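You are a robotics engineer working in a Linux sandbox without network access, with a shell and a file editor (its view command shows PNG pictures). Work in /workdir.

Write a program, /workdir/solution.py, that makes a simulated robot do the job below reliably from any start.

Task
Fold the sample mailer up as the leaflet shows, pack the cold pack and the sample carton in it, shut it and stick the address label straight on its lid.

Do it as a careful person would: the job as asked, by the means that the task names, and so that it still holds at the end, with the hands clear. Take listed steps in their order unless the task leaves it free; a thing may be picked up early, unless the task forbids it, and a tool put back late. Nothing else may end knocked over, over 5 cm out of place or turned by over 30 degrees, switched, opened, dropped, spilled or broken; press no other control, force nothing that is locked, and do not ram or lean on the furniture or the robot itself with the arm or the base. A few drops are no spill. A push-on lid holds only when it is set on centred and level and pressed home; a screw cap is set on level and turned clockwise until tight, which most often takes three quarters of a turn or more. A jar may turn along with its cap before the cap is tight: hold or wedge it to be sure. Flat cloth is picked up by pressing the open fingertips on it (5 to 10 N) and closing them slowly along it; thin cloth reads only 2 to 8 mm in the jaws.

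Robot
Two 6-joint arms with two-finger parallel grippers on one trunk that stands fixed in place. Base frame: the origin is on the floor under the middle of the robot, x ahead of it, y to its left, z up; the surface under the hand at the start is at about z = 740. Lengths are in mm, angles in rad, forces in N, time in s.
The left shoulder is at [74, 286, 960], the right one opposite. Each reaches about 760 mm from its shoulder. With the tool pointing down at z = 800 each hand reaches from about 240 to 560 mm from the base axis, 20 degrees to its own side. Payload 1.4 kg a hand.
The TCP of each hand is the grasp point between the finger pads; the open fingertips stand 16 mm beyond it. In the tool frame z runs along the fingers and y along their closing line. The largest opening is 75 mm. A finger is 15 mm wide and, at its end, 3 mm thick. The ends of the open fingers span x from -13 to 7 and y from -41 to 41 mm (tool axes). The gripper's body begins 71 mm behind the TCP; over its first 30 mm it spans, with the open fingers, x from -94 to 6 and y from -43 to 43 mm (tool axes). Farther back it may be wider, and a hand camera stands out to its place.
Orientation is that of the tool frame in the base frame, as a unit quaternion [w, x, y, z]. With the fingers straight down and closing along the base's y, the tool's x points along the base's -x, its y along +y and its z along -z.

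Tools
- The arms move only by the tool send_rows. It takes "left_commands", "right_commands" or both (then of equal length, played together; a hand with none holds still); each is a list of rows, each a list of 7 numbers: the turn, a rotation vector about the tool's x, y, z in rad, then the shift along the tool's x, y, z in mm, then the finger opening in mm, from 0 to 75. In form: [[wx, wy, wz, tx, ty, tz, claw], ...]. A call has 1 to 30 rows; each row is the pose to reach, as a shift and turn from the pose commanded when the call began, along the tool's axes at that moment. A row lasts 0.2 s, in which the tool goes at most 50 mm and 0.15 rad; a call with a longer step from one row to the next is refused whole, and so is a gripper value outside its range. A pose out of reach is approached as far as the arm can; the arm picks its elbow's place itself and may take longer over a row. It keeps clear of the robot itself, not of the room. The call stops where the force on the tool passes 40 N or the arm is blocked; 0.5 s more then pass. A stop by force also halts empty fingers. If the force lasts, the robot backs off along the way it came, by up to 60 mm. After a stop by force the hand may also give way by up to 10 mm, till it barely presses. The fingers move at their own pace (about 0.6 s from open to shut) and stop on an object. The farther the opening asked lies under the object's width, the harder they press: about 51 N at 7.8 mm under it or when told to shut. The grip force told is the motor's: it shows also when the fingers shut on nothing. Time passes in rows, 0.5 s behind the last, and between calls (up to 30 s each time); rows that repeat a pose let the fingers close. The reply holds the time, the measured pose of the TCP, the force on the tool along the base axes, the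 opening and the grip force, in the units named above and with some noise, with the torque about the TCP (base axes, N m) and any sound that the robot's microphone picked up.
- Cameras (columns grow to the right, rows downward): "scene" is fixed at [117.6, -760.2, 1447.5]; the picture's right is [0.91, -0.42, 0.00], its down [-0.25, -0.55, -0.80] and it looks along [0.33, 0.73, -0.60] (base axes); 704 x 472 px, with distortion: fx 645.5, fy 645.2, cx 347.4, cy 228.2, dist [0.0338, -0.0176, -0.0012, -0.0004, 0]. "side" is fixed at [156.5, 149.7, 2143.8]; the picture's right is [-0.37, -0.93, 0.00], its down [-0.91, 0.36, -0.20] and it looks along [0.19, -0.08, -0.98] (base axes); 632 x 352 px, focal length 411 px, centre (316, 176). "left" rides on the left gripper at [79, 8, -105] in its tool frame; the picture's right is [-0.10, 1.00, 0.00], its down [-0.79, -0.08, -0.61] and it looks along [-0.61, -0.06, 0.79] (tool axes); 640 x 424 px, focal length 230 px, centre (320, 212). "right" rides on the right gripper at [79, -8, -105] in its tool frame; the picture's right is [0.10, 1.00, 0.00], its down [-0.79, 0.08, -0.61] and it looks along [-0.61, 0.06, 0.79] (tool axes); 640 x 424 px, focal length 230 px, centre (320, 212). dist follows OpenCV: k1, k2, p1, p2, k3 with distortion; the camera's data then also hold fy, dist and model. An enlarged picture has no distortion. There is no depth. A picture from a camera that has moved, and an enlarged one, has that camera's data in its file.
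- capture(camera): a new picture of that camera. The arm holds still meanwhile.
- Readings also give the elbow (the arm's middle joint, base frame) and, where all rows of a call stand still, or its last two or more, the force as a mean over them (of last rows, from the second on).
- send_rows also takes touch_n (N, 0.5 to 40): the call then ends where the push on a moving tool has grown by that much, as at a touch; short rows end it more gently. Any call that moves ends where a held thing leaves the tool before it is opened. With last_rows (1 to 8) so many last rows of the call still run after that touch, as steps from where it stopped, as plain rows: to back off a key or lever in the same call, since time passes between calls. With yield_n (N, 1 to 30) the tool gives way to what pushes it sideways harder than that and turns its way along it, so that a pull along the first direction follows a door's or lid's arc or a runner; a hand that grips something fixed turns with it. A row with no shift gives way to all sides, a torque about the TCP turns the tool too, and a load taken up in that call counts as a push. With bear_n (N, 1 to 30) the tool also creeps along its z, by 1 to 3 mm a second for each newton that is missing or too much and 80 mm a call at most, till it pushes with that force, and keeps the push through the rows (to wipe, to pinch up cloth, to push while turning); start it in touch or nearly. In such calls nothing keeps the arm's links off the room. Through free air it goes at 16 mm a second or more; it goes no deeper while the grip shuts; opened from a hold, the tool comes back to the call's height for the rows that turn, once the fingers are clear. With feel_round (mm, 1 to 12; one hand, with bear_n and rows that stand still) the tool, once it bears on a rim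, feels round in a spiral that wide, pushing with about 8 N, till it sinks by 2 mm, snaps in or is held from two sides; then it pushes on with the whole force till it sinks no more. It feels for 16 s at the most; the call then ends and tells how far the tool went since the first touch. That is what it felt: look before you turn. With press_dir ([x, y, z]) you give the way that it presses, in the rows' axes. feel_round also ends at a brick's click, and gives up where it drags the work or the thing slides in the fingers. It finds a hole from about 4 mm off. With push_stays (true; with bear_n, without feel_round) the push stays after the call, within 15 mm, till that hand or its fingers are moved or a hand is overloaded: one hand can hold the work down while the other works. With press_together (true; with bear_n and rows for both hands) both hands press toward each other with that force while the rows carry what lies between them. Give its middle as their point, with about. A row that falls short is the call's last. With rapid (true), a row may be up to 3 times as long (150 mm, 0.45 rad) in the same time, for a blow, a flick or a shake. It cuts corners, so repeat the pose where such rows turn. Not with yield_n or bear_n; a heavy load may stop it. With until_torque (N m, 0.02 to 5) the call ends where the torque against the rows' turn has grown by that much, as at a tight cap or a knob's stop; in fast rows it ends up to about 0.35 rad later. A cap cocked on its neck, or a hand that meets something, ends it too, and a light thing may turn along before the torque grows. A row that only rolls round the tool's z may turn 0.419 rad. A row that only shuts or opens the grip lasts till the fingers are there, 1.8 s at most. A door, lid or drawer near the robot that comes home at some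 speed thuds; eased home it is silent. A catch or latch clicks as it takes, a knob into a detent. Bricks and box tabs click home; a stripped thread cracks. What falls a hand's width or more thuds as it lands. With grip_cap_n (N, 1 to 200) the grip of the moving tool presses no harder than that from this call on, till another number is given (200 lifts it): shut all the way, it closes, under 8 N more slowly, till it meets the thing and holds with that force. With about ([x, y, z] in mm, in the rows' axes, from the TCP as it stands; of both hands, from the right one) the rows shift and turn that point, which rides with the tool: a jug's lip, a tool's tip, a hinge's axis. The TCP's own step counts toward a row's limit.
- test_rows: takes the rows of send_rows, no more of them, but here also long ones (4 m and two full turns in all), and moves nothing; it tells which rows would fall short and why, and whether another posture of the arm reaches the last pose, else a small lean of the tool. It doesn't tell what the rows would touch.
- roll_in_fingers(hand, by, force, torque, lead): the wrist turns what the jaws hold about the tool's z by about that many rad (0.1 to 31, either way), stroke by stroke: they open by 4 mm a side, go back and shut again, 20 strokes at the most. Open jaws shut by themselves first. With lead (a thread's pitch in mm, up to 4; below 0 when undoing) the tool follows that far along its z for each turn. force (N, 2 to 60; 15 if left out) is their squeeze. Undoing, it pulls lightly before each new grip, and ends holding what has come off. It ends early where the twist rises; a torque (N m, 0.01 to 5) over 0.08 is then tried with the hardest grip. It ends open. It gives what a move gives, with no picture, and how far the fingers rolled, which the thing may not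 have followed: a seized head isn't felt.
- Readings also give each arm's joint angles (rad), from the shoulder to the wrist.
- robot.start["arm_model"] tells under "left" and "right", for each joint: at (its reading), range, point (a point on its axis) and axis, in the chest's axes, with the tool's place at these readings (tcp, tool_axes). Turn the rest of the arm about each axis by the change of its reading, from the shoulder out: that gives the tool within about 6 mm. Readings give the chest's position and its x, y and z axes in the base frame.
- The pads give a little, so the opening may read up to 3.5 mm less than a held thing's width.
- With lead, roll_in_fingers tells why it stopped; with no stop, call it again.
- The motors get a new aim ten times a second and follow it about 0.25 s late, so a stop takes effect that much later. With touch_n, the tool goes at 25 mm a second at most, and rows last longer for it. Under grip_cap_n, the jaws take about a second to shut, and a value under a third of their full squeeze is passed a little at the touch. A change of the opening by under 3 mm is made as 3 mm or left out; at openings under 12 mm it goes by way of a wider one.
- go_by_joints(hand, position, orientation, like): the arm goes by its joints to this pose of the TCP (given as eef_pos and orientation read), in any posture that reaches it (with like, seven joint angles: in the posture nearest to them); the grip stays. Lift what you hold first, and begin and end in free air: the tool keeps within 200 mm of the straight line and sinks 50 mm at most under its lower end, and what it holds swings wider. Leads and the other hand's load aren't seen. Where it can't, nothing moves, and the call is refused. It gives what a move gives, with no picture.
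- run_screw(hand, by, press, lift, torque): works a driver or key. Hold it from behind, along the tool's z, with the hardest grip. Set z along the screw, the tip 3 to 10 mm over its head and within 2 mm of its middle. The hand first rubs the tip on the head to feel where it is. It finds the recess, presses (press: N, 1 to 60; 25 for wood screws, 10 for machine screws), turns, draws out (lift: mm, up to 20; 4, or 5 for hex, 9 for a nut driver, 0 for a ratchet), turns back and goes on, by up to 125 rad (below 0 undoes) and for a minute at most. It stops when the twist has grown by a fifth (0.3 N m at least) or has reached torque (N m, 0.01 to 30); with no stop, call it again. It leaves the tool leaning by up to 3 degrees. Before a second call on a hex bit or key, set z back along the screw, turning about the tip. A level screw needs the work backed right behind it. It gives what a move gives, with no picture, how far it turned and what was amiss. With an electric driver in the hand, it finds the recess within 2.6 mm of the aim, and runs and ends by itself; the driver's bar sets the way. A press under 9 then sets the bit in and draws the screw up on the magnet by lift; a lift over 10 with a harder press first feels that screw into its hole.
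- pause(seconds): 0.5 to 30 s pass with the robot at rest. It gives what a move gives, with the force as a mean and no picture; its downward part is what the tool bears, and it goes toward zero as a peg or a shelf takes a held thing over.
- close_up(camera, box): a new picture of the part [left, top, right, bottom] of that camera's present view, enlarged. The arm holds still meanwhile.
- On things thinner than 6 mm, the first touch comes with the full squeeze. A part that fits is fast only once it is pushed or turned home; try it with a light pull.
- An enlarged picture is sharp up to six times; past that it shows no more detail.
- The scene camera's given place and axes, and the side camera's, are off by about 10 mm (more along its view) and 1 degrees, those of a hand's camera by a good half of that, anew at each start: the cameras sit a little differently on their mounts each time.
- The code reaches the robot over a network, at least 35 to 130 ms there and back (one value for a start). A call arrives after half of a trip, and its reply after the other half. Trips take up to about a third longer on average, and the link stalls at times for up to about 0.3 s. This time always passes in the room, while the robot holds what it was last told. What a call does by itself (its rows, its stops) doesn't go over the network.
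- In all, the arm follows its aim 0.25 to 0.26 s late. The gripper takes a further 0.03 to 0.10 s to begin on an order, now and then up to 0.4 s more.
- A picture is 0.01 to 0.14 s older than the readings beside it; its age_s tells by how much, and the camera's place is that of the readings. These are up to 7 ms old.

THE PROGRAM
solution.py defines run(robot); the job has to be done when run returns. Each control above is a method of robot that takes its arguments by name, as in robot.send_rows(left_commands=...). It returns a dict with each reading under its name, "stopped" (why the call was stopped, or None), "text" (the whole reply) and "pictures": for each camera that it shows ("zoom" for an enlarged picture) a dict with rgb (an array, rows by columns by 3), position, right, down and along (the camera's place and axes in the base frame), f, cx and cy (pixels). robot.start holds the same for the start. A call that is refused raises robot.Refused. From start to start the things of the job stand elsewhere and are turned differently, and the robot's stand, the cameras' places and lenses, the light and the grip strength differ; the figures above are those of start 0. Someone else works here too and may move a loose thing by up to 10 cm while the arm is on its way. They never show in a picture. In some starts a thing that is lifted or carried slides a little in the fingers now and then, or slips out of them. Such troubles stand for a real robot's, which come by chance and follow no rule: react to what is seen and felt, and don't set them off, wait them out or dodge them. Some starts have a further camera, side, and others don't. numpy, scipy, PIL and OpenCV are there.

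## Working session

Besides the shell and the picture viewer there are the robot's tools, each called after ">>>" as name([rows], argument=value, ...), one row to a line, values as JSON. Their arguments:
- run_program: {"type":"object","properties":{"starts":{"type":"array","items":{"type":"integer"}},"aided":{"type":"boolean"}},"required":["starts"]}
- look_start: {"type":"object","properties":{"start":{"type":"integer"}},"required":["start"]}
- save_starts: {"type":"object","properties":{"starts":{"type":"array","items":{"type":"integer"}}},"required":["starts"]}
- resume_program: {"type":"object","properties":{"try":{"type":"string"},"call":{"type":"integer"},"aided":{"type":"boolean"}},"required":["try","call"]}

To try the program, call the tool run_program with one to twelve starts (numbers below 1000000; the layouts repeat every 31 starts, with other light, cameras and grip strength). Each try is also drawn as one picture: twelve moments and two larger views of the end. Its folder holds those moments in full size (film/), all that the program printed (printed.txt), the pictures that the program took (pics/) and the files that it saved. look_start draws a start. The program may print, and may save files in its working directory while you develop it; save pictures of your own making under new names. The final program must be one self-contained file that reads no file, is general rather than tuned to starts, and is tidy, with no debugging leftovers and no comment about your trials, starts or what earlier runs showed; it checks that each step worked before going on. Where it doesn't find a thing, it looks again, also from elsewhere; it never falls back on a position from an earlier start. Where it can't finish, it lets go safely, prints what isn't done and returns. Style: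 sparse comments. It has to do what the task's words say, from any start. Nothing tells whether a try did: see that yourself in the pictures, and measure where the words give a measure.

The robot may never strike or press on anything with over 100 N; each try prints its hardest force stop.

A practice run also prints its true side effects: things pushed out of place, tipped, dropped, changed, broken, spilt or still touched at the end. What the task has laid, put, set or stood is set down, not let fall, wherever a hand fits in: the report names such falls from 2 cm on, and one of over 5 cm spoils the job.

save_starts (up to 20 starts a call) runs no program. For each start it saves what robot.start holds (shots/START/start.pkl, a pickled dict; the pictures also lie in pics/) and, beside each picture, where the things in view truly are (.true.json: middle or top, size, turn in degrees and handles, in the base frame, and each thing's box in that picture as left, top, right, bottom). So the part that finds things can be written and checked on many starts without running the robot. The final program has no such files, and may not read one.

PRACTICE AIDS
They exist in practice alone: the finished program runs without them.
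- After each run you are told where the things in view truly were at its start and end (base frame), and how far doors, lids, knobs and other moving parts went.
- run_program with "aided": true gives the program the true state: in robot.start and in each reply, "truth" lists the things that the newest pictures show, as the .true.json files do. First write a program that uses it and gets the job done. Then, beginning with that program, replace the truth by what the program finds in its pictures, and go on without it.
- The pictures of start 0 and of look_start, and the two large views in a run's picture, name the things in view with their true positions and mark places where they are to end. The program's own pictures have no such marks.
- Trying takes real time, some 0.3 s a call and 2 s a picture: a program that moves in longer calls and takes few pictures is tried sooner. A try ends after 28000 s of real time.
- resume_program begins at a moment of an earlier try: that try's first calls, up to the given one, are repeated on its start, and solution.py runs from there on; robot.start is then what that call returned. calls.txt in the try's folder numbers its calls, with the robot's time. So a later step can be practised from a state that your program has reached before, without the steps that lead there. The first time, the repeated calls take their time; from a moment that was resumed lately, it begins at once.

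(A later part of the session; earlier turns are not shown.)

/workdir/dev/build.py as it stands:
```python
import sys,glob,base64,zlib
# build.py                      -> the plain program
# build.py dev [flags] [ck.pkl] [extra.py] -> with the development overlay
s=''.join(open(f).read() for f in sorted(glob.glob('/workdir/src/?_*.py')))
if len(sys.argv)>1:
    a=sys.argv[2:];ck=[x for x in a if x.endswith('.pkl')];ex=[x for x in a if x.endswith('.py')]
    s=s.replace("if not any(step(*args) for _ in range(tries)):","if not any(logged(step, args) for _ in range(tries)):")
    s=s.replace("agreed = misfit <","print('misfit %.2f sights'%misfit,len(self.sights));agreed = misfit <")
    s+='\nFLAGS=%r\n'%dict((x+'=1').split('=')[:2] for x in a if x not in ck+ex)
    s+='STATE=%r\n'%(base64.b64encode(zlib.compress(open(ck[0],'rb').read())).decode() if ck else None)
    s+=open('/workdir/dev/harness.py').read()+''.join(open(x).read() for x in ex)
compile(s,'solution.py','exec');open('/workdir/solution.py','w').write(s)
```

View /workdir/tmp/m.png

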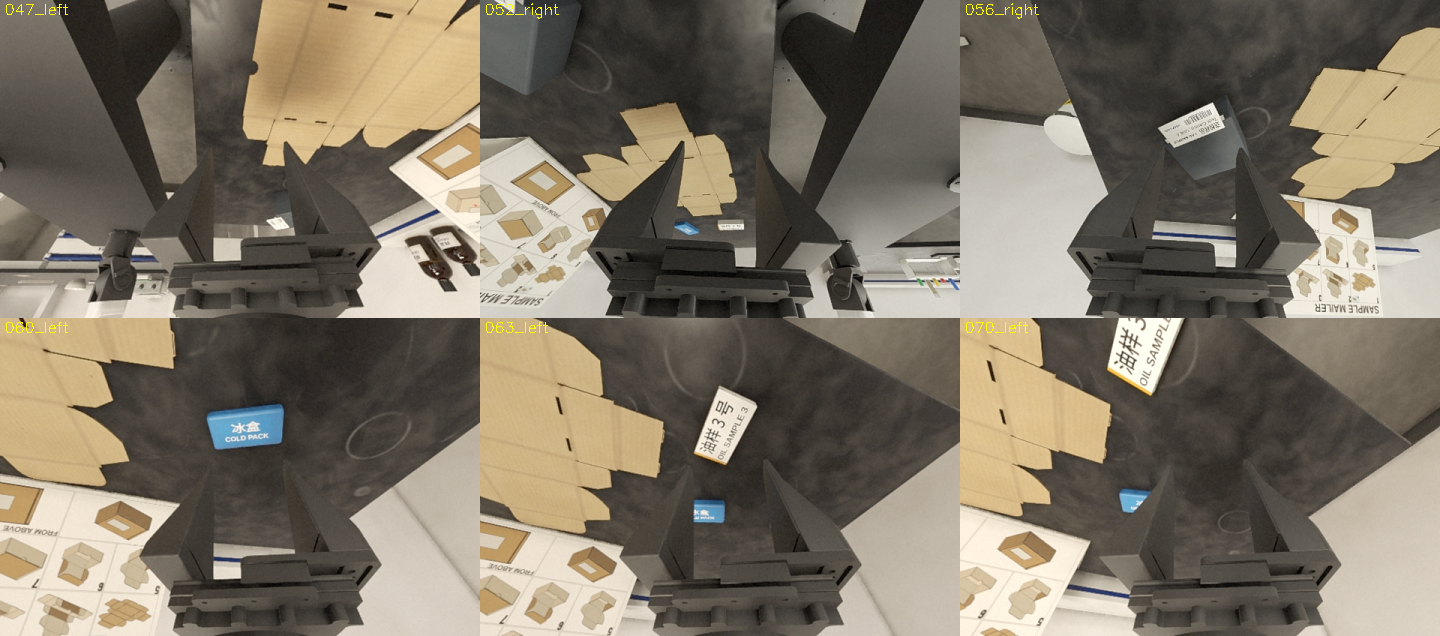

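```bash
cd /workdir; ls; wc -l src/*.py dev/harness.py dev/build.py; ls runs | tail -5
```

```text
dev
pics
runs
shots
solution.py
src
src_old
start0
tmp
   204 src/a_geom.py
   199 src/b_arm.py
   255 src/c_vis.py
   109 src/d_cal.py
    72 src/e_box.py
   159 src/e_fit.py
   139 src/f_room.py
    72 src/f_way.py
   217 src/g_bench.py
   205 src/h_setup.py
   286 src/i_fold.py
    73 src/j_pack.py
    99 src/k_shut.py
   119 src/l_label.py
    39 src/m_run.py
   125 dev/harness.py
    12 dev/build.py
  2384 total
067_start16
068_start16
069_start16
070_start16
071_start16
```

```bash
cd /workdir; cat src/a_geom.py src/b_arm.py src/c_vis.py
```

```text
"""Folds the sample mailer, packs it, shuts it and sticks the address label on its lid."""
import functools

import cv2
import numpy as np
from scipy.sparse.csgraph import dijkstra
from scipy.spatial.transform import Rotation

HANDS = ("left", "right")
SIDE = {"left": 1, "right": -1}
TABLE = 740.0
CARD = 2.7
UP = np.array([0.0, 0.0, 1.0])


class Trouble(Exception):
    """A step that could not be done."""


# ---------------------------------------------------------------- geometry

def vec(*v):
    return np.array(v, float)


def unit(v):
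    return np.asarray(v, float) / np.linalg.norm(v)


def rot(v):
    return cv2.Rodrigues(np.asarray(v, float))[0]


def rotvec(R):
    return Rotation.from_matrix(R).as_rotvec()


def rx(deg):
    return rot([np.radians(deg), 0, 0])


def ry(deg):
    return rot([0, np.radians(deg), 0])


def rz(deg):
    return rot([0, 0, np.radians(deg)])


def pose(R=np.eye(3), p=(0, 0, 0)):
    T = np.eye(4)
    T[:3, :3], T[:3, 3] = R, p
    return T


def shift(*p):
    return pose(p=p)


def twist(v):
    return pose(rot(v[:3]), v[3:6])


def inv(T):
    return pose(T[:3, :3].T, -T[:3, :3].T @ T[:3, 3])


def tf(T, X):
    return np.asarray(X, float) @ T[:3, :3].T + T[:3, 3]


def flat(x, y, yaw, z=TABLE):
    return pose(rz(yaw), (x, y, z))


def about(point, R):
    return shift(*point) @ pose(R) @ shift(*-vec(*point))


def raised(T, height):
    return shift(0, 0, height) @ T


def backed(T, distance):
    return T @ shift(0, 0, -distance)


def yaw_of(T):
    return np.degrees(np.arctan2(T[1, 0], T[0, 0]))


def wrap(deg, period=360):
    return (deg + period / 2) % period - period / 2


def between(A, B, s):
    return pose(A[:3, :3] @ rot(s * rotvec(A[:3, :3].T @ B[:3, :3])), A[:3, 3] + s * (B[:3, 3] - A[:3, 3]))


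def apart(A, B):
    return np.linalg.norm(B[:3, 3] - A[:3, 3]), np.linalg.norm(rotvec(A[:3, :3].T @ B[:3, :3]))


def best(options):
    """The option with the highest score, which comes first in it."""
    return max(options, key=lambda option: option[0])


def line(A, B, step, turn=0.11):
    d, a = apart(A, B)
    n = max(1, int(np.ceil(max(d / step, a / turn))))
    return [between(A, B, (i + 1) / n) for i in range(n)]


# ---------------------------------------------------------------- arm kinematics
# Poses are those of the tip frame: tool axes, origin between the ends of the fingers.

LOW = vec(-2.583, -1.536, 0.035, -1.536, 0.035, -2.059)
HIGH = vec(3.019, 2.059, 3.054, 1.536, 3.107, 2.059)
Q0 = vec(0, 0, np.pi / 2, np.pi / 2, np.pi / 2, 0)
JOINTS = np.array([[0, 0, 0], [20, 0, 0], [20, 0, 264], [265, 0, 324], [265, 0, 250], [265, 0, 214.7]], float)
MASSES = ((1, 1.47, (20, 0, 132)), (2, 0.98, (140, 0, 318)), (3, 0.47, (295, 0, 272)),
          (4, 0.40, (265, 0, 245)), (5, 0.65, (265, 0, 170)))
DOWN = np.diag([-1.0, 1.0, -1.0])
TIP = shift(0, 0, 16)
STIFFNESS = vec(80, 80, 80, 10, 10, 10)


def shoulder(hand):
    return vec(60, 300 * SIDE[hand], 960)


def links(hand, q):
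    """The links' displacements from the reference posture, and the joints' points and axes."""
    s = SIDE[hand]
    axes = np.array([[0, 0, -s], [0, 1, 0], [0, 1, 0], [0, 1, 0], [s, 0, 0], [0, 0, s]], float)
    T, frames, points, dirs = pose(p=shoulder(hand)), [], [], []
    for P, axis, angle in zip(JOINTS, axes, q - Q0):
        points.append(tf(T, P))
        dirs.append(T[:3, :3] @ axis)
        R = rot(axis * angle)
        T = T @ pose(R, P - R @ P)
        frames.append(T)
    return frames, np.array(points), np.array(dirs)


def forward(hand, q):
    return links(hand, q)[0][-1] @ pose(DOWN, (221, 0, 67.7))


def inverse(hand, T):
    s, R = SIDE[hand], T[:3, :3]
    W = T[:3, 3] - 44 * R[:, 0] - 182.3 * R[:, 2] - shoulder(hand)
    azimuth = np.arctan2(W[1], W[0])
    L = rot([0, 0, -azimuth]) @ R @ DOWN
    pitch, lean, roll = np.arctan2(L[0, 2], L[2, 2]), -np.arcsin(np.clip(L[1, 2], -1, 1)), np.arctan2(L[1, 0], L[1, 1])
    r, z = np.hypot(W[0], W[1]) - 20 + 74 * np.sin(pitch), W[2] + 74 * np.cos(pitch)
    upper, lower = 264, np.hypot(245, 60)
    cosine = (r * r + z * z - upper ** 2 - lower ** 2) / (2 * upper * lower)
    if abs(cosine) > 1:
        return None
    bend = np.arccos(cosine)
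    q2 = np.arctan2(r, z) - np.arctan2(lower * np.sin(bend), upper + lower * np.cos(bend))
    q3 = bend - np.arctan2(245, 60)
    return vec(-s * azimuth, q2, q3, pitch - q2 - q3, s * lean, s * roll) + Q0


def margin(hand, T):
    """How far, in rad, the joints stay from their ends (and the elbow from straight) at this pose."""
    q = inverse(hand, T)
    return -1.0 if q is None else min((q - LOW).min(), (HIGH - q).min(), q[2] - 0.45)


def swing(hand, A, B):
    """The poses from A to B with all joints turning evenly."""
    a, b = inverse(hand, A), inverse(hand, B)
    if a is None or b is None:
        raise Trouble(f"the {hand} hand does not reach {B[:3, 3].round()}")
    n = int(max(abs(b - a).max() / 0.11, apart(A, B)[0] / 40)) + 1
    return [forward(hand, a + (b - a) * (i + 1) / n) for i in range(n)]


def gravity(hand, q):
    frames, points, dirs = links(hand, q)
    torque = np.zeros(6)
    for k, mass, centre in MASSES:
        arm = tf(frames[k], centre) - points[:k + 1]
        torque[:k + 1] += 9.81e-3 * mass * (arm[:, 0] * dirs[:k + 1, 1] - arm[:, 1] * dirs[:k + 1, 0])
    return torque


def jacobian(hand, q):
    """Metres of tip travel per rad, one row a joint."""
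    frames, points, dirs = links(hand, q)
    return np.cross(dirs, tf(frames[-1], (221, 0, 67.7)) - points) / 1000


def camera_mount(hand):
    s = SIDE[hand]
    z = unit([-0.6103, -0.0593 * s, 0.79])
    x = vec(-0.0973 * s, 0.9953, 0)
    x = unit(x - z * (x @ z))
    return pose(np.stack([x, np.cross(z, x), z], 1) @ rx(0.08), (79.1, 7.6 * s, -121.1))


# ---------------------------------------------------------------- motion

FLEX = np.radians([0, 0.05, 0.1, 0.38, 0.6, 0])
LASH = np.radians([0.175, 0.11, 0.03, 0.095, 0.125, 0.12])


class Arm:
    """One arm: its calibration, and commands that lead the joints by their friction."""

    def __init__(self, hand):
        self.hand = hand
        self.offsets = np.zeros(6)
        self.base = np.eye(4)
        self.mount = camera_mount(hand)
        self.friction = np.ones(6)
        self.bias = vec(0, -4, 2, 0, 0, 0) / 1000
        self.sense = np.zeros(6)
        self.claw = 75.0
        self.q = self.aim = self.command = self.goal = None
        self.force = np.zeros(3)
        self.gap = 75.0

    def band(self, q):
        return self.friction * vec(7, 3 + 2.2 * abs(gravity(self.hand, q)[1]), 13, 15, 14.5, 15.5) / 1000

    def error(self, q, sense):
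        return self.offsets + FLEX * gravity(self.hand, q) - LASH * sense

    def true(self, q=None):
        q = self.q if q is None else q
        return self.base @ forward(self.hand, q + self.error(q, self.sense))

    def solids(self):
        """Boxes round the fingers, the gripper, its camera and the links."""
        q, half = self.q + self.error(self.q, self.sense), self.gap / 2
        T, frames = self.true(), [self.base @ F for F in links(self.hand, q)[0]]
        fingers = [solid(T, (back, s * (half - 1), -far), (8, s * (half + thick), -near)) for s in (-1, 1)
                   for back, thick, near, far in ((-14, 8, -1, 18), (-28, 14, 18, 42), (-62, 22, 42, 87))]
        return fingers + [
            solid(T, (-94, -52, -125), (6, 52, -80)), solid(T, (-80, -36, -230), (-8, 36, -125)),
            solid(T, (6, -22, -138), (96, 22, -108)), solid(frames[3], (230, -38, 220), (325, 38, 360)),
            solid(frames[2], (-20, -38, 240), (290, 38, 360)), solid(frames[1], (-25, -45, -40), (65, 45, 290))]

    def solve(self, T):
        q = inverse(self.hand, inv(self.base) @ T)
        if q is None:
            raise Trouble(f"the {self.hand} hand does not reach {T[:3, 3].round()}")
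        return q - self.error(q, 0)

    def lead(self, T, force):
        """The joint command that brings the tip to T and makes it push with the force."""
        q = self.solve(T)
        step = q + LASH * self.sense - self.aim
        self.sense = np.where(step * self.sense < -0.0015, -self.sense, np.where(self.sense == 0, np.sign(step), self.sense))
        q = q + LASH * self.sense
        self.aim = np.where((q - self.aim) * self.sense > 0, q, self.aim)
        self.goal, self.force = T, force
        push = jacobian(self.hand, q) @ force / STIFFNESS
        return np.clip(q + self.band(q) * self.sense + self.bias + push, LOW + 0.005, HIGH - 0.005)

    def learn(self, travel):
        """Refines the friction of the joints that have just run freely."""
        lag = self.command - self.q
        wrong = lag - self.band(self.q) * self.sense - self.bias
        ran = (travel * self.sense > 0.02) & (abs(wrong) < 0.02)
        self.friction += np.where(ran, 0.15 * wrong * self.sense * self.friction / self.band(self.q), 0)
        self.bias += np.where(ran, 0.15 * wrong, 0)


class Rig:
    """Both arms and the cameras."""

    def __init__(self, robot):
        self.robot = robot
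        self.arms = {hand: Arm(hand) for hand in HANDS}
        self.mounts = {name: np.eye(4) for name in robot.start["pictures"] if name not in HANDS}
        self.heard = ""
        self.take(robot.start)
        for hand, arm in self.arms.items():
            arm.aim = arm.command = arm.q
            arm.goal = arm.true()
        self.lenses = {name: View(picture, name, self) for name, picture in robot.start["pictures"].items()}

    def take(self, reply):
        self.reply = reply
        self.heard += str(reply.get("heard") or "")
        for hand, arm in self.arms.items():
            arm.q = np.delete(reply[hand + "_joint angles"], 2)
            arm.gap = reply[hand + "_finger_gap"]

    def tip(self, hand):
        return self.arms[hand].true()

    def shortfall(self, hand):
        """The force that would still be needed to bring the tip to its goal."""
        arm = self.arms[hand]
        J = jacobian(hand, arm.q)
        give = 1000 * J.T @ (J / STIFFNESS[:, None])
        return np.linalg.solve(give + 1.5 * np.eye(3), (arm.goal - arm.true())[:3, 3])

    def jump(self, hand, T):
        """Goes by the joints; this also tells the commanded pose anew."""
        arm = self.arms[hand]
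        q = arm.solve(T)
        tcp = forward(hand, q) @ inv(TIP)
        self.take(self.robot.go_by_joints(
            hand=hand, position=tcp[:3, 3].tolist(), like=np.insert(q, 2, 0).tolist(),
            orientation=np.roll(Rotation.from_matrix(tcp[:3, :3]).as_quat(), 1).tolist()))
        arm.command, arm.aim, arm.goal, arm.force = q, arm.q, T, np.zeros(3)
        arm.sense = np.sign(q - arm.q)

    def send(self, commands, **options):
        """Plays joint commands, each with an opening, as rows of both hands together."""
        count = max(len(c) for c in commands.values())
        last = {hand: (self.arms[hand].command, self.arms[hand].claw) for hand in commands}
        steps = []
        for i in range(count):
            now = {hand: c[min(i, len(c) - 1)] for hand, c in commands.items()}
            spans = [apart(forward(h, last[h][0]) @ inv(TIP), forward(h, now[h][0]) @ inv(TIP)) for h in now]
            n = int(max(max(d / 46, a / 0.138) for d, a in spans)) + 1
            for k in range(1, n + 1):
                steps.append({h: (last[h][0] + (now[h][0] - last[h][0]) * k / n, now[h][1]) for h in now})
            last = now
        for i in range(0, len(steps), 30):
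            chunk, rows = steps[i:i + 30], {}
            for hand in commands:
                origin = TIP @ inv(forward(hand, self.arms[hand].command))
                moves = [(origin @ forward(hand, s[hand][0]) @ inv(TIP), s[hand][1]) for s in chunk]
                rows[hand + "_commands"] = [[*rotvec(D[:3, :3]).tolist(), *D[:3, 3].tolist(), float(c)] for D, c in moves]
            self.take(self.robot.send_rows(**rows, **options))
            for hand in commands:
                self.arms[hand].command, self.arms[hand].claw = chunk[-1][hand]
            if self.reply["stopped"]:
                print("stopped:", self.reply["stopped"])
                for hand in commands:
                    arm = self.arms[hand]
                    arm.command, arm.aim, arm.goal = arm.q, arm.q, arm.true()
                return False
        return True

    def follow(self, hand, legs, free=False, brace=None, **options):
        """Moves the hand through legs made by to(); the hand named as brace pushes back."""
        arm, rows, pushes = self.arms[hand], [], []
        arm.aim, claw = arm.q if free else arm.aim, arm.claw
        for T, step, force, opening, hold in legs:
            T = arm.goal if T is None else T
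            claw, begin = claw if opening is None else opening, arm.force
            poses = line(arm.goal, T, step, min(0.11, 0.02 + 0.006 * step)) if step else swing(hand, arm.goal, T)
            poses = poses if len(poses) > 1 or np.linalg.norm(force - begin) < 4 else poses * 2
            for i, P in enumerate(poses):
                rows.append((arm.lead(P, begin + (force - begin) * (i + 1) / len(poses)), claw))
                pushes.append(arm.force)
            rows += rows[-1:] * hold
            pushes += pushes[-1:] * hold
        commands = {hand: rows}
        if brace:
            holder = self.arms[brace]
            commands[brace] = [(holder.lead(holder.goal, vec(*(-0.55 * push[:2]), holder.force[2])), holder.claw) for push in pushes]
        done = self.send(commands, **options)
        if done and free:
            arm.learn(rows[-1][0] - rows[max(0, len(rows) - 4)][0])
        return done

    def settle(self, hand, within=1.0):
        """Takes out what is left of the error in free air."""
        arm = self.arms[hand]
        for _ in range(3):
            if np.linalg.norm(arm.true()[:3, 3] - arm.goal[:3, 3]) < within:
                break
            left = arm.solve(arm.goal) + LASH * arm.sense - arm.q
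            turn = (left * arm.sense < 0) & (abs(left) > 0.002)
            arm.sense = np.where(turn, -arm.sense, arm.sense)
            arm.aim = arm.solve(arm.goal) + LASH * arm.sense
            turned = arm.aim + 0.9 * arm.band(arm.q) * arm.sense + arm.bias
            self.send({hand: [(np.where(turn, turned, arm.command + np.clip(left, -0.02, 0.02)), arm.claw)] * 2})

    def look(self, camera):
        return View(self.robot.capture(camera=camera)["pictures"][camera], camera, self)

    def zoom(self, camera, points):
        """An enlarged picture that takes in the points, or None where the camera does not face them."""
        lens = self.lenses[camera]
        place = self.tip(camera) @ self.arms[camera].mount if camera in HANDS else self.mounts[camera] @ lens.told
        X = tf(inv(place), points)
        uv, size = lens.pixels(X), vec(*lens.size)
        if np.mean((X[:, 2] > 20) & lens.inside(uv)) < 0.2:
            return None
        low, high = np.clip(uv.min(0), 0, size), np.clip(uv.max(0), 0, size)
        half = size * np.clip(((high - low) / size).max(), 0.2, 1) / 2
        middle = np.clip((low + high) / 2, half, size - half)
        box = np.r_[middle - half, middle + half].round().astype(int).tolist()
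        return View(self.robot.close_up(camera=camera, box=box)["pictures"]["zoom"], camera, self)


def to(T=None, step=30, force=(0, 0, 0), claw=None, hold=0):
    """A leg of a path: its end, mm a row (0: by the joints), the push at its end, the opening, rows of rest."""
    return T, step, vec(*force), claw, hold


# ---------------------------------------------------------------- pictures

class View:
    """A picture with its camera, which stands where the calibration puts it."""

    def __init__(self, picture, name, rig):
        self.name, self.rgb, self.size = name, picture["rgb"], picture["rgb"].shape[1::-1]
        self.focal = vec(picture["f"], picture.get("fy", picture["f"]))
        self.centre = vec(picture["cx"], picture["cy"]) - 0.5
        self.dist = picture.get("dist")
        U, _, V = np.linalg.svd(np.stack([picture[k] for k in ("right", "down", "along")], 1))
        self.told = pose(U @ V, picture["position"])
        self.robot = [BEAM] + rig.arms["left"].solids() + rig.arms["right"].solids()
        if name in HANDS:
            arm = rig.arms[name]
            self.q = inverse(name, self.told @ inv(camera_mount(name)))
            self.q = arm.q if self.q is None else self.q
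            self.sense, self.gap = arm.sense.copy(), arm.gap
            self.pose = arm.true(self.q) @ arm.mount
        else:
            self.pose = rig.mounts[name] @ self.told

    def pixels(self, X):
        """Pixels of points given in the camera's frame."""
        p = X[..., :2] / np.maximum(X[..., 2:], 1e-3)
        if self.dist is not None:
            k1, k2, p1, p2, k3 = self.dist
            x, y = p[..., 0], p[..., 1]
            r = np.minimum(x * x + y * y, 1.5)
            g = 1 + r * (k1 + r * (k2 + r * k3))
            p = np.stack([x * g + 2 * p1 * x * y + p2 * (r + 2 * x * x), y * g + p1 * (r + 2 * y * y) + 2 * p2 * x * y], -1)
        return p * self.focal + self.centre

    def project(self, X):
        return self.pixels(tf(inv(self.pose), X))

    def inside(self, uv, border=0):
        w, h = self.size
        return (uv[..., 0] > border) & (uv[..., 0] < w - 1 - border) & (uv[..., 1] > border) & (uv[..., 1] < h - 1 - border)

    def open(self):
        """1 where the robot does not stand in the picture."""
        mask = np.ones(self.rgb.shape[:2], np.float32)
        lattice = np.stack(np.meshgrid(*[np.linspace(-1, 1, 6)] * 3), -1).reshape(-1, 3)
        for F, half in self.robot:
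            X = tf(inv(F @ self.pose), lattice * half)
            if (X[:, 2] > 8).any() and (abs(tf(F, self.pose[:3, 3])) > half + 8).any():
                corners = np.clip(self.pixels(X[X[:, 2] > 8]), -3e4, 3e4).astype(np.int32)
                cv2.fillConvexPoly(mask, cv2.convexHull(corners), 0)
        return mask

    def mask(self, colour, level=0.52):
        r, g, b = np.moveaxis(cv2.GaussianBlur(self.rgb.astype(np.float32), (0, 0), 0.8), -1, 0)
        card = (r - b > 0.3 * r) & (r > 30) & (g > b) & (r > g)
        if colour == "white":
            least = np.minimum(r, b)
            return ((least > level * max(170, np.percentile(least, 99.7))) & ~card).astype(np.float32)
        return (card if colour == "card" else (b - r > 0.42 * b) & (b > 50)).astype(np.float32)


def sample(image, uv):
    m = np.clip(uv, -1e4, 1e4).reshape(len(uv), -1, 2).astype(np.float32)
    return cv2.remap(image, m[..., 0], m[..., 1], cv2.INTER_LINEAR).reshape(uv.shape[:-1] + image.shape[2:])


def rectangle(x0, x1, y0, y1):
    return np.array([(x0, y0), (x0, y1), (x1, y1), (x1, y0)], float)


# The mailer's frame: origin under the middle of its floor, x to the right, y toward the lid.
HALF = [(0, -110.4), (4.2, -111.2), (7.8, -113.5), (10.2, -117.1), (11, -121.3), (86.3, -121.3), (86.3, -119.4),
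        (115.1, -117.4), (140.4, -103.5), (140.4, -65.8), (138, -62), (141, -60.3), (152.8, -60.3), (152.8, -56),
        (220.1, -52.8), (220.1, -43), (222, -41), (222, -20), (220.1, -18.5), (220.1, 18.5), (222, 20), (222, 41),
        (220.1, 43), (220.1, 52.8), (152.8, 56), (152.8, 60.3), (141, 60.3), (138, 62), (140.4, 65.8),
        (140.4, 103.5), (115.1, 117.4), (86.3, 119.4), (86.3, 121.8), (82, 123.5), (86, 125.3), (94, 128.7),
        (104, 135.7), (114.2, 146.2), (123.8, 159.3), (131.8, 172.4), (131.8, 210.2), (78.4, 229.6), (78.3, 235.6),
        (73, 236.3), (73.1, 269), (71.5, 278.3), (66.8, 285.5), (59.3, 290.8), (51, 292.6)]
OUTLINE = np.array(HALF + [(-x, y) for x, y in HALF[:0:-1]])
SLOTS = [rectangle(x, x + 4.8, y, y + 24.7) for x in (79.7, -84.5) for y in (18.5, -43.2)]


def edge_points(polygons, step=4.0, shortest=6.0):
    """Points along the polygons' sides, each with its side's direction."""
    points, directions = [], []
    for polygon in polygons:
        for a, b in zip(polygon, np.roll(polygon, -1, 0)):
            length = np.linalg.norm(b - a)
            if length >= shortest:
                n = max(1, int((length - 3) / step))
                for s in (np.arange(n) + 0.5) / n:
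                    points.append(a + (b - a) * (1.5 + s * (length - 3)) / length)
                    directions.append((b - a) / length)
    return np.array(points), np.array(directions)


def table_grid(x0, x1, y0, y1, cell, z):
    x, y = np.meshgrid(np.arange(x0, x1, cell), np.arange(y0, y1, cell))
    return np.stack([x, y, np.full(x.shape, z)], -1)


def match(seen, grid, outline, yaws, near=None):
    """The score and the pose in which the outline covers most of what is seen on the grid, and its rim least."""
    cell = grid[0, 1, 0] - grid[0, 0, 0]
    half = int(np.linalg.norm(outline, axis=1).max() / cell) + 5
    seen = np.pad(seen.astype(np.float32), half)
    options = []
    for yaw in yaws:
        shape = np.zeros((2 * half + 1,) * 2, np.float32)
        cv2.fillPoly(shape, [np.round(outline @ rz(yaw)[:2, :2].T / cell + half).astype(np.int32)], 1)
        rim = cv2.dilate(shape, np.ones((9, 9), np.uint8)) - shape
        scores = cv2.matchTemplate(seen, shape / shape.sum() - rim / max(shape.sum(), rim.sum()), cv2.TM_CCORR)
        if near is not None:
            scores -= np.linalg.norm(grid[..., :2] - near[:2, 3], axis=-1) > 130
        _, score, _, (i, j) = cv2.minMaxLoc(scores)
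        options.append((score, flat(*grid[j, i, :2], yaw)))
    return best(options)


def search_blank(views, near=None):
    """The share of the flat blank that shows by the card's colour, and its rough pose."""
    grid = table_grid(0, 900, -500, 600, 5, TABLE + CARD)
    seen = np.max([sample(v.mask("card"), v.project(grid)) for v in views], 0)
    return match(seen, grid, OUTLINE, range(0, 360, 3) if near is None else yaw_of(near) + np.arange(-30, 31, 3), near)


def fit_blank(view, M, reaches=(30, 20, 12, 8, 5, 3, 3)):
    """Fits the flat blank's edges: its pose in the camera's frame, the fit's weight matrix, the edges matched."""
    P, D = edge_points([OUTLINE] + SLOTS)
    P, N, D = np.c_[P, np.full(len(P), CARD)], np.c_[D[:, 1], -D[:, 0], 0 * D[:, 0]], np.c_[D, 0 * D[:, 0]]
    rgb = view.rgb.astype(np.float32)
    red, tint = cv2.GaussianBlur(rgb[..., 0], (0, 0), 0.7), cv2.GaussianBlur(rgb[..., 0] - rgb[..., 2], (0, 0), 1)
    CM, rows = inv(view.pose) @ M, np.arange(len(P))
    for reach in reaches:
        u = view.pixels(tf(CM, P))
        n = (view.pixels(tf(CM, P + D)) - u) @ [[0, -1], [1, 0]]
        n *= (np.sign(np.sum(n * (view.pixels(tf(CM, P + N)) - u), 1)) / (np.linalg.norm(n, axis=1) + 1e-9))[:, None]
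        s = np.arange(-reach - 3, reach + 3.01, 0.5)
        a, c = (sample(image, u[:, None] + n[:, None] * s[:, None]) for image in (red, tint))
        drop = (a[:, 4:-8] - a[:, 8:-4]) * (c[:, :-12] > 0.22 * a[:, :-12])
        s = s[6:-6]
        k = np.argmax(drop * (1 - 0.3 * abs(s) / reach), 1)
        ok = view.inside(u, 4) & (drop[rows, k] > np.maximum(10, 0.2 * a[rows, k])) & (k > 0) & (k < len(s) - 1)
        if ok.sum() < 30:
            return CM, None, 0
        k = np.clip(k, 1, len(s) - 2)
        before, peak, after = drop[rows, k - 1], drop[rows, k], drop[rows, k + 1]
        found = u + n * (s[k] + 0.25 * np.clip((before - after) / np.minimum(before - 2 * peak + after, -1e-3), -2, 2))[:, None]
        for _ in range(5):
            def misses(v):
                return np.sum((view.pixels(tf(CM @ twist(v), P[ok])) - found[ok]) * n[ok], 1)
            r = misses(np.zeros(6))
            J = np.stack([(misses(e * 1e-4) - r) / 1e-4 for e in np.eye(6)], 1)
            w = 1 / (1 + (6 * r / reach) ** 2) ** 2
            A = J.T @ (J * w[:, None])
            CM = CM @ twist(-np.linalg.solve(A + np.diag([100] * 3 + [1e-3] * 3) * reach, J.T @ (w * r)))
    return CM, A, int(np.sum(abs(r) < 0.8))


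def find_blank(view, near):
    """The flat blank in a hand's picture: its pose in the camera's frame and that fit's weights, else None."""
    fits = [fit_blank(view, search_blank([view], near)[1]), fit_blank(view, near, (12, 8, 5, 3, 3))]
    CM, A, matched = max(fits, key=lambda fit: fit[2])
    return (CM, A) if matched >= 110 else None


def levelled(T):
    middle = tf(T, (0, 40, 0))
    return flat(*middle[:2], yaw_of(T)) @ shift(0, -40, 0)


def finger_ends(gap):
    return np.array([(5.5, s * (gap / 2 + 1.6), -0.8) for s in (-1, 1)])


def find_finger_ends(view, mount):
    """The pixels of the two open fingers' ends where they stand out against card, else None."""
    found, card = [], view.mask("card")
    for u, v in np.round(view.pixels(tf(inv(mount), finger_ends(view.gap)))).astype(int):
        window = np.s_[v - 24:v + 24, u - 22:u + 22]
        red = cv2.resize(view.rgb[window][..., 0], None, fx=6, fy=6, interpolation=cv2.INTER_CUBIC)
        bright = np.median(red[np.kron(card[window], np.ones((6, 6))) > 0]) if card[window].mean() > 0.55 else 0
        _, labels, stats, _ = cv2.connectedComponentsWithStats((red < (bright + np.percentile(red, 3)) / 2).astype(np.uint8))
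        reaching = [k for k in range(1, len(stats)) if stats[k, 1] + stats[k, 3] == len(red) and stats[k, 3] > 40]
        if len(reaching) != 1 or stats[reaching[0], 1] < 18:
            return None
        top = stats[reaching[0], 1]
        if not 6 < np.sum(labels[top + 9] == reaching[0]) < 32:
            return None
        column = np.nonzero(labels[top + 6] == reaching[0])[0].mean()
        found.append(((column + 0.5) / 6 - 0.5 + u - 22, top / 6 - 0.5 + v - 24))
    return np.array(found)



# Each loose thing: its colour, its length and width, and the height of its middle over the table.
THINGS = {"cold pack": ("blue", 100, 54, 9), "sample carton": ("white", 96, 52, 9.5), "address label": ("white", 90, 44, 76)}


def corners_of(name):
    _, length, width, height = THINGS[name]
    return np.array([(*p, z) for p in rectangle(-length / 2, length / 2, -width / 2, width / 2) for z in (-1, 1)]) * (1, 1, height % 76)


def bounds(points):
    """The smallest rectangle round points: its pose, with x along it, and its sides."""
    middle, sides, angle = cv2.minAreaRect(np.float32(points))
    return flat(*middle, wrap(angle + 90 * (sides[1] > sides[0]), 180), 0), np.sort(sides)[::-1]


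def sighting(view, name, near=None):
    """The pose of the patch with the thing's colour and size: in the plane of near, else on its side of the table."""
    colour, _, _, height = THINGS[name]
    plane = shift(0, 0, TABLE + height) if near is None else near
    region = (-90, 90, -70, 70) if near is not None else (150, 820, -620, -20) if height > 50 else (150, 820, -60, 760)
    grid, eye = table_grid(*region, 1, 0), tf(inv(plane), view.pose[:3, 3])
    pixels, disc = view.project(tf(plane, grid)), cv2.getStructuringElement(cv2.MORPH_ELLIPSE, (13, 13))
    for level in (0.52, 0.7):
        mask = (sample(view.mask(colour, level), pixels) > 0.5).astype(np.uint8)
        mask = cv2.morphologyEx(cv2.morphologyEx(mask, cv2.MORPH_CLOSE, disc), cv2.MORPH_OPEN, disc)
        for contour in cv2.findContours(mask, cv2.RETR_EXTERNAL, cv2.CHAIN_APPROX_SIMPLE)[0]:
            seen, sides = bounds(contour[:, 0] + grid[0, 0, :2])
            T = seen
            for _ in range(3):
                X = tf(T, corners_of(name))
                drawn = tf(inv(seen), eye + (X - eye) * eye[2] / (eye[2] - X[:, 2:]))[:, :2]
                top, whole = [np.array([P.min(0), P.max(0)]) for P in (drawn[1::2], drawn)]
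                least, most = np.ptp(top, axis=0), np.ptp(whole, axis=0)
                lit = np.clip((sides - least) / (most - least + 0.1), 0, 1)
                T = T @ shift(*-(top + lit * (whole - top)).mean(0), 0)
            slack = 4 + 1.5 * np.linalg.norm(T[:3, 3] - eye) / view.focal[0]
            if max(*(least - sides), *(sides - most)) < slack and cv2.contourArea(cv2.convexHull(contour)) > 0.8 * sides.prod():
                return plane @ T
    return None


def find_straight_edge(views, images, region, length, turn):
    """How clearly, and where, the images rise along the base's x over a straight stretch of the table's plane."""
    grid = table_grid(*region, 4, TABLE)
    total, count = 0, 0
    for view, image in zip(views, images):
        near, far = view.project(grid - (7, 0, 0)), view.project(grid + (7, 0, 0))
        shown = view.open() * (1 - cv2.dilate(view.mask("card"), np.ones((3, 3))))
        weight = (sample(shown, near) * sample(shown, far) > 0.99) * (tf(inv(view.pose), grid)[..., 2] > 50)
        total, count = total + weight * np.clip(sample(image, far) - sample(image, near), -1, 1), count + weight
    return match(total / (count + 0.5), grid, rectangle(-4, 4, -length / 2, length / 2), np.arange(-turn, turn + 1, 1.5))


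def find_leaflet(views):
    return find_straight_edge(views, [v.mask("white") for v in views], (570, 900, -500, 600), 400, 21)


def find_table_edge(views):
    darkness = [-4 * np.log(cv2.GaussianBlur(v.rgb.mean(-1, dtype=np.float32), (0, 0), 1) + 5) for v in views]
    return find_straight_edge(views, darkness, (130, 350, -450, 550), 900, 6)
```

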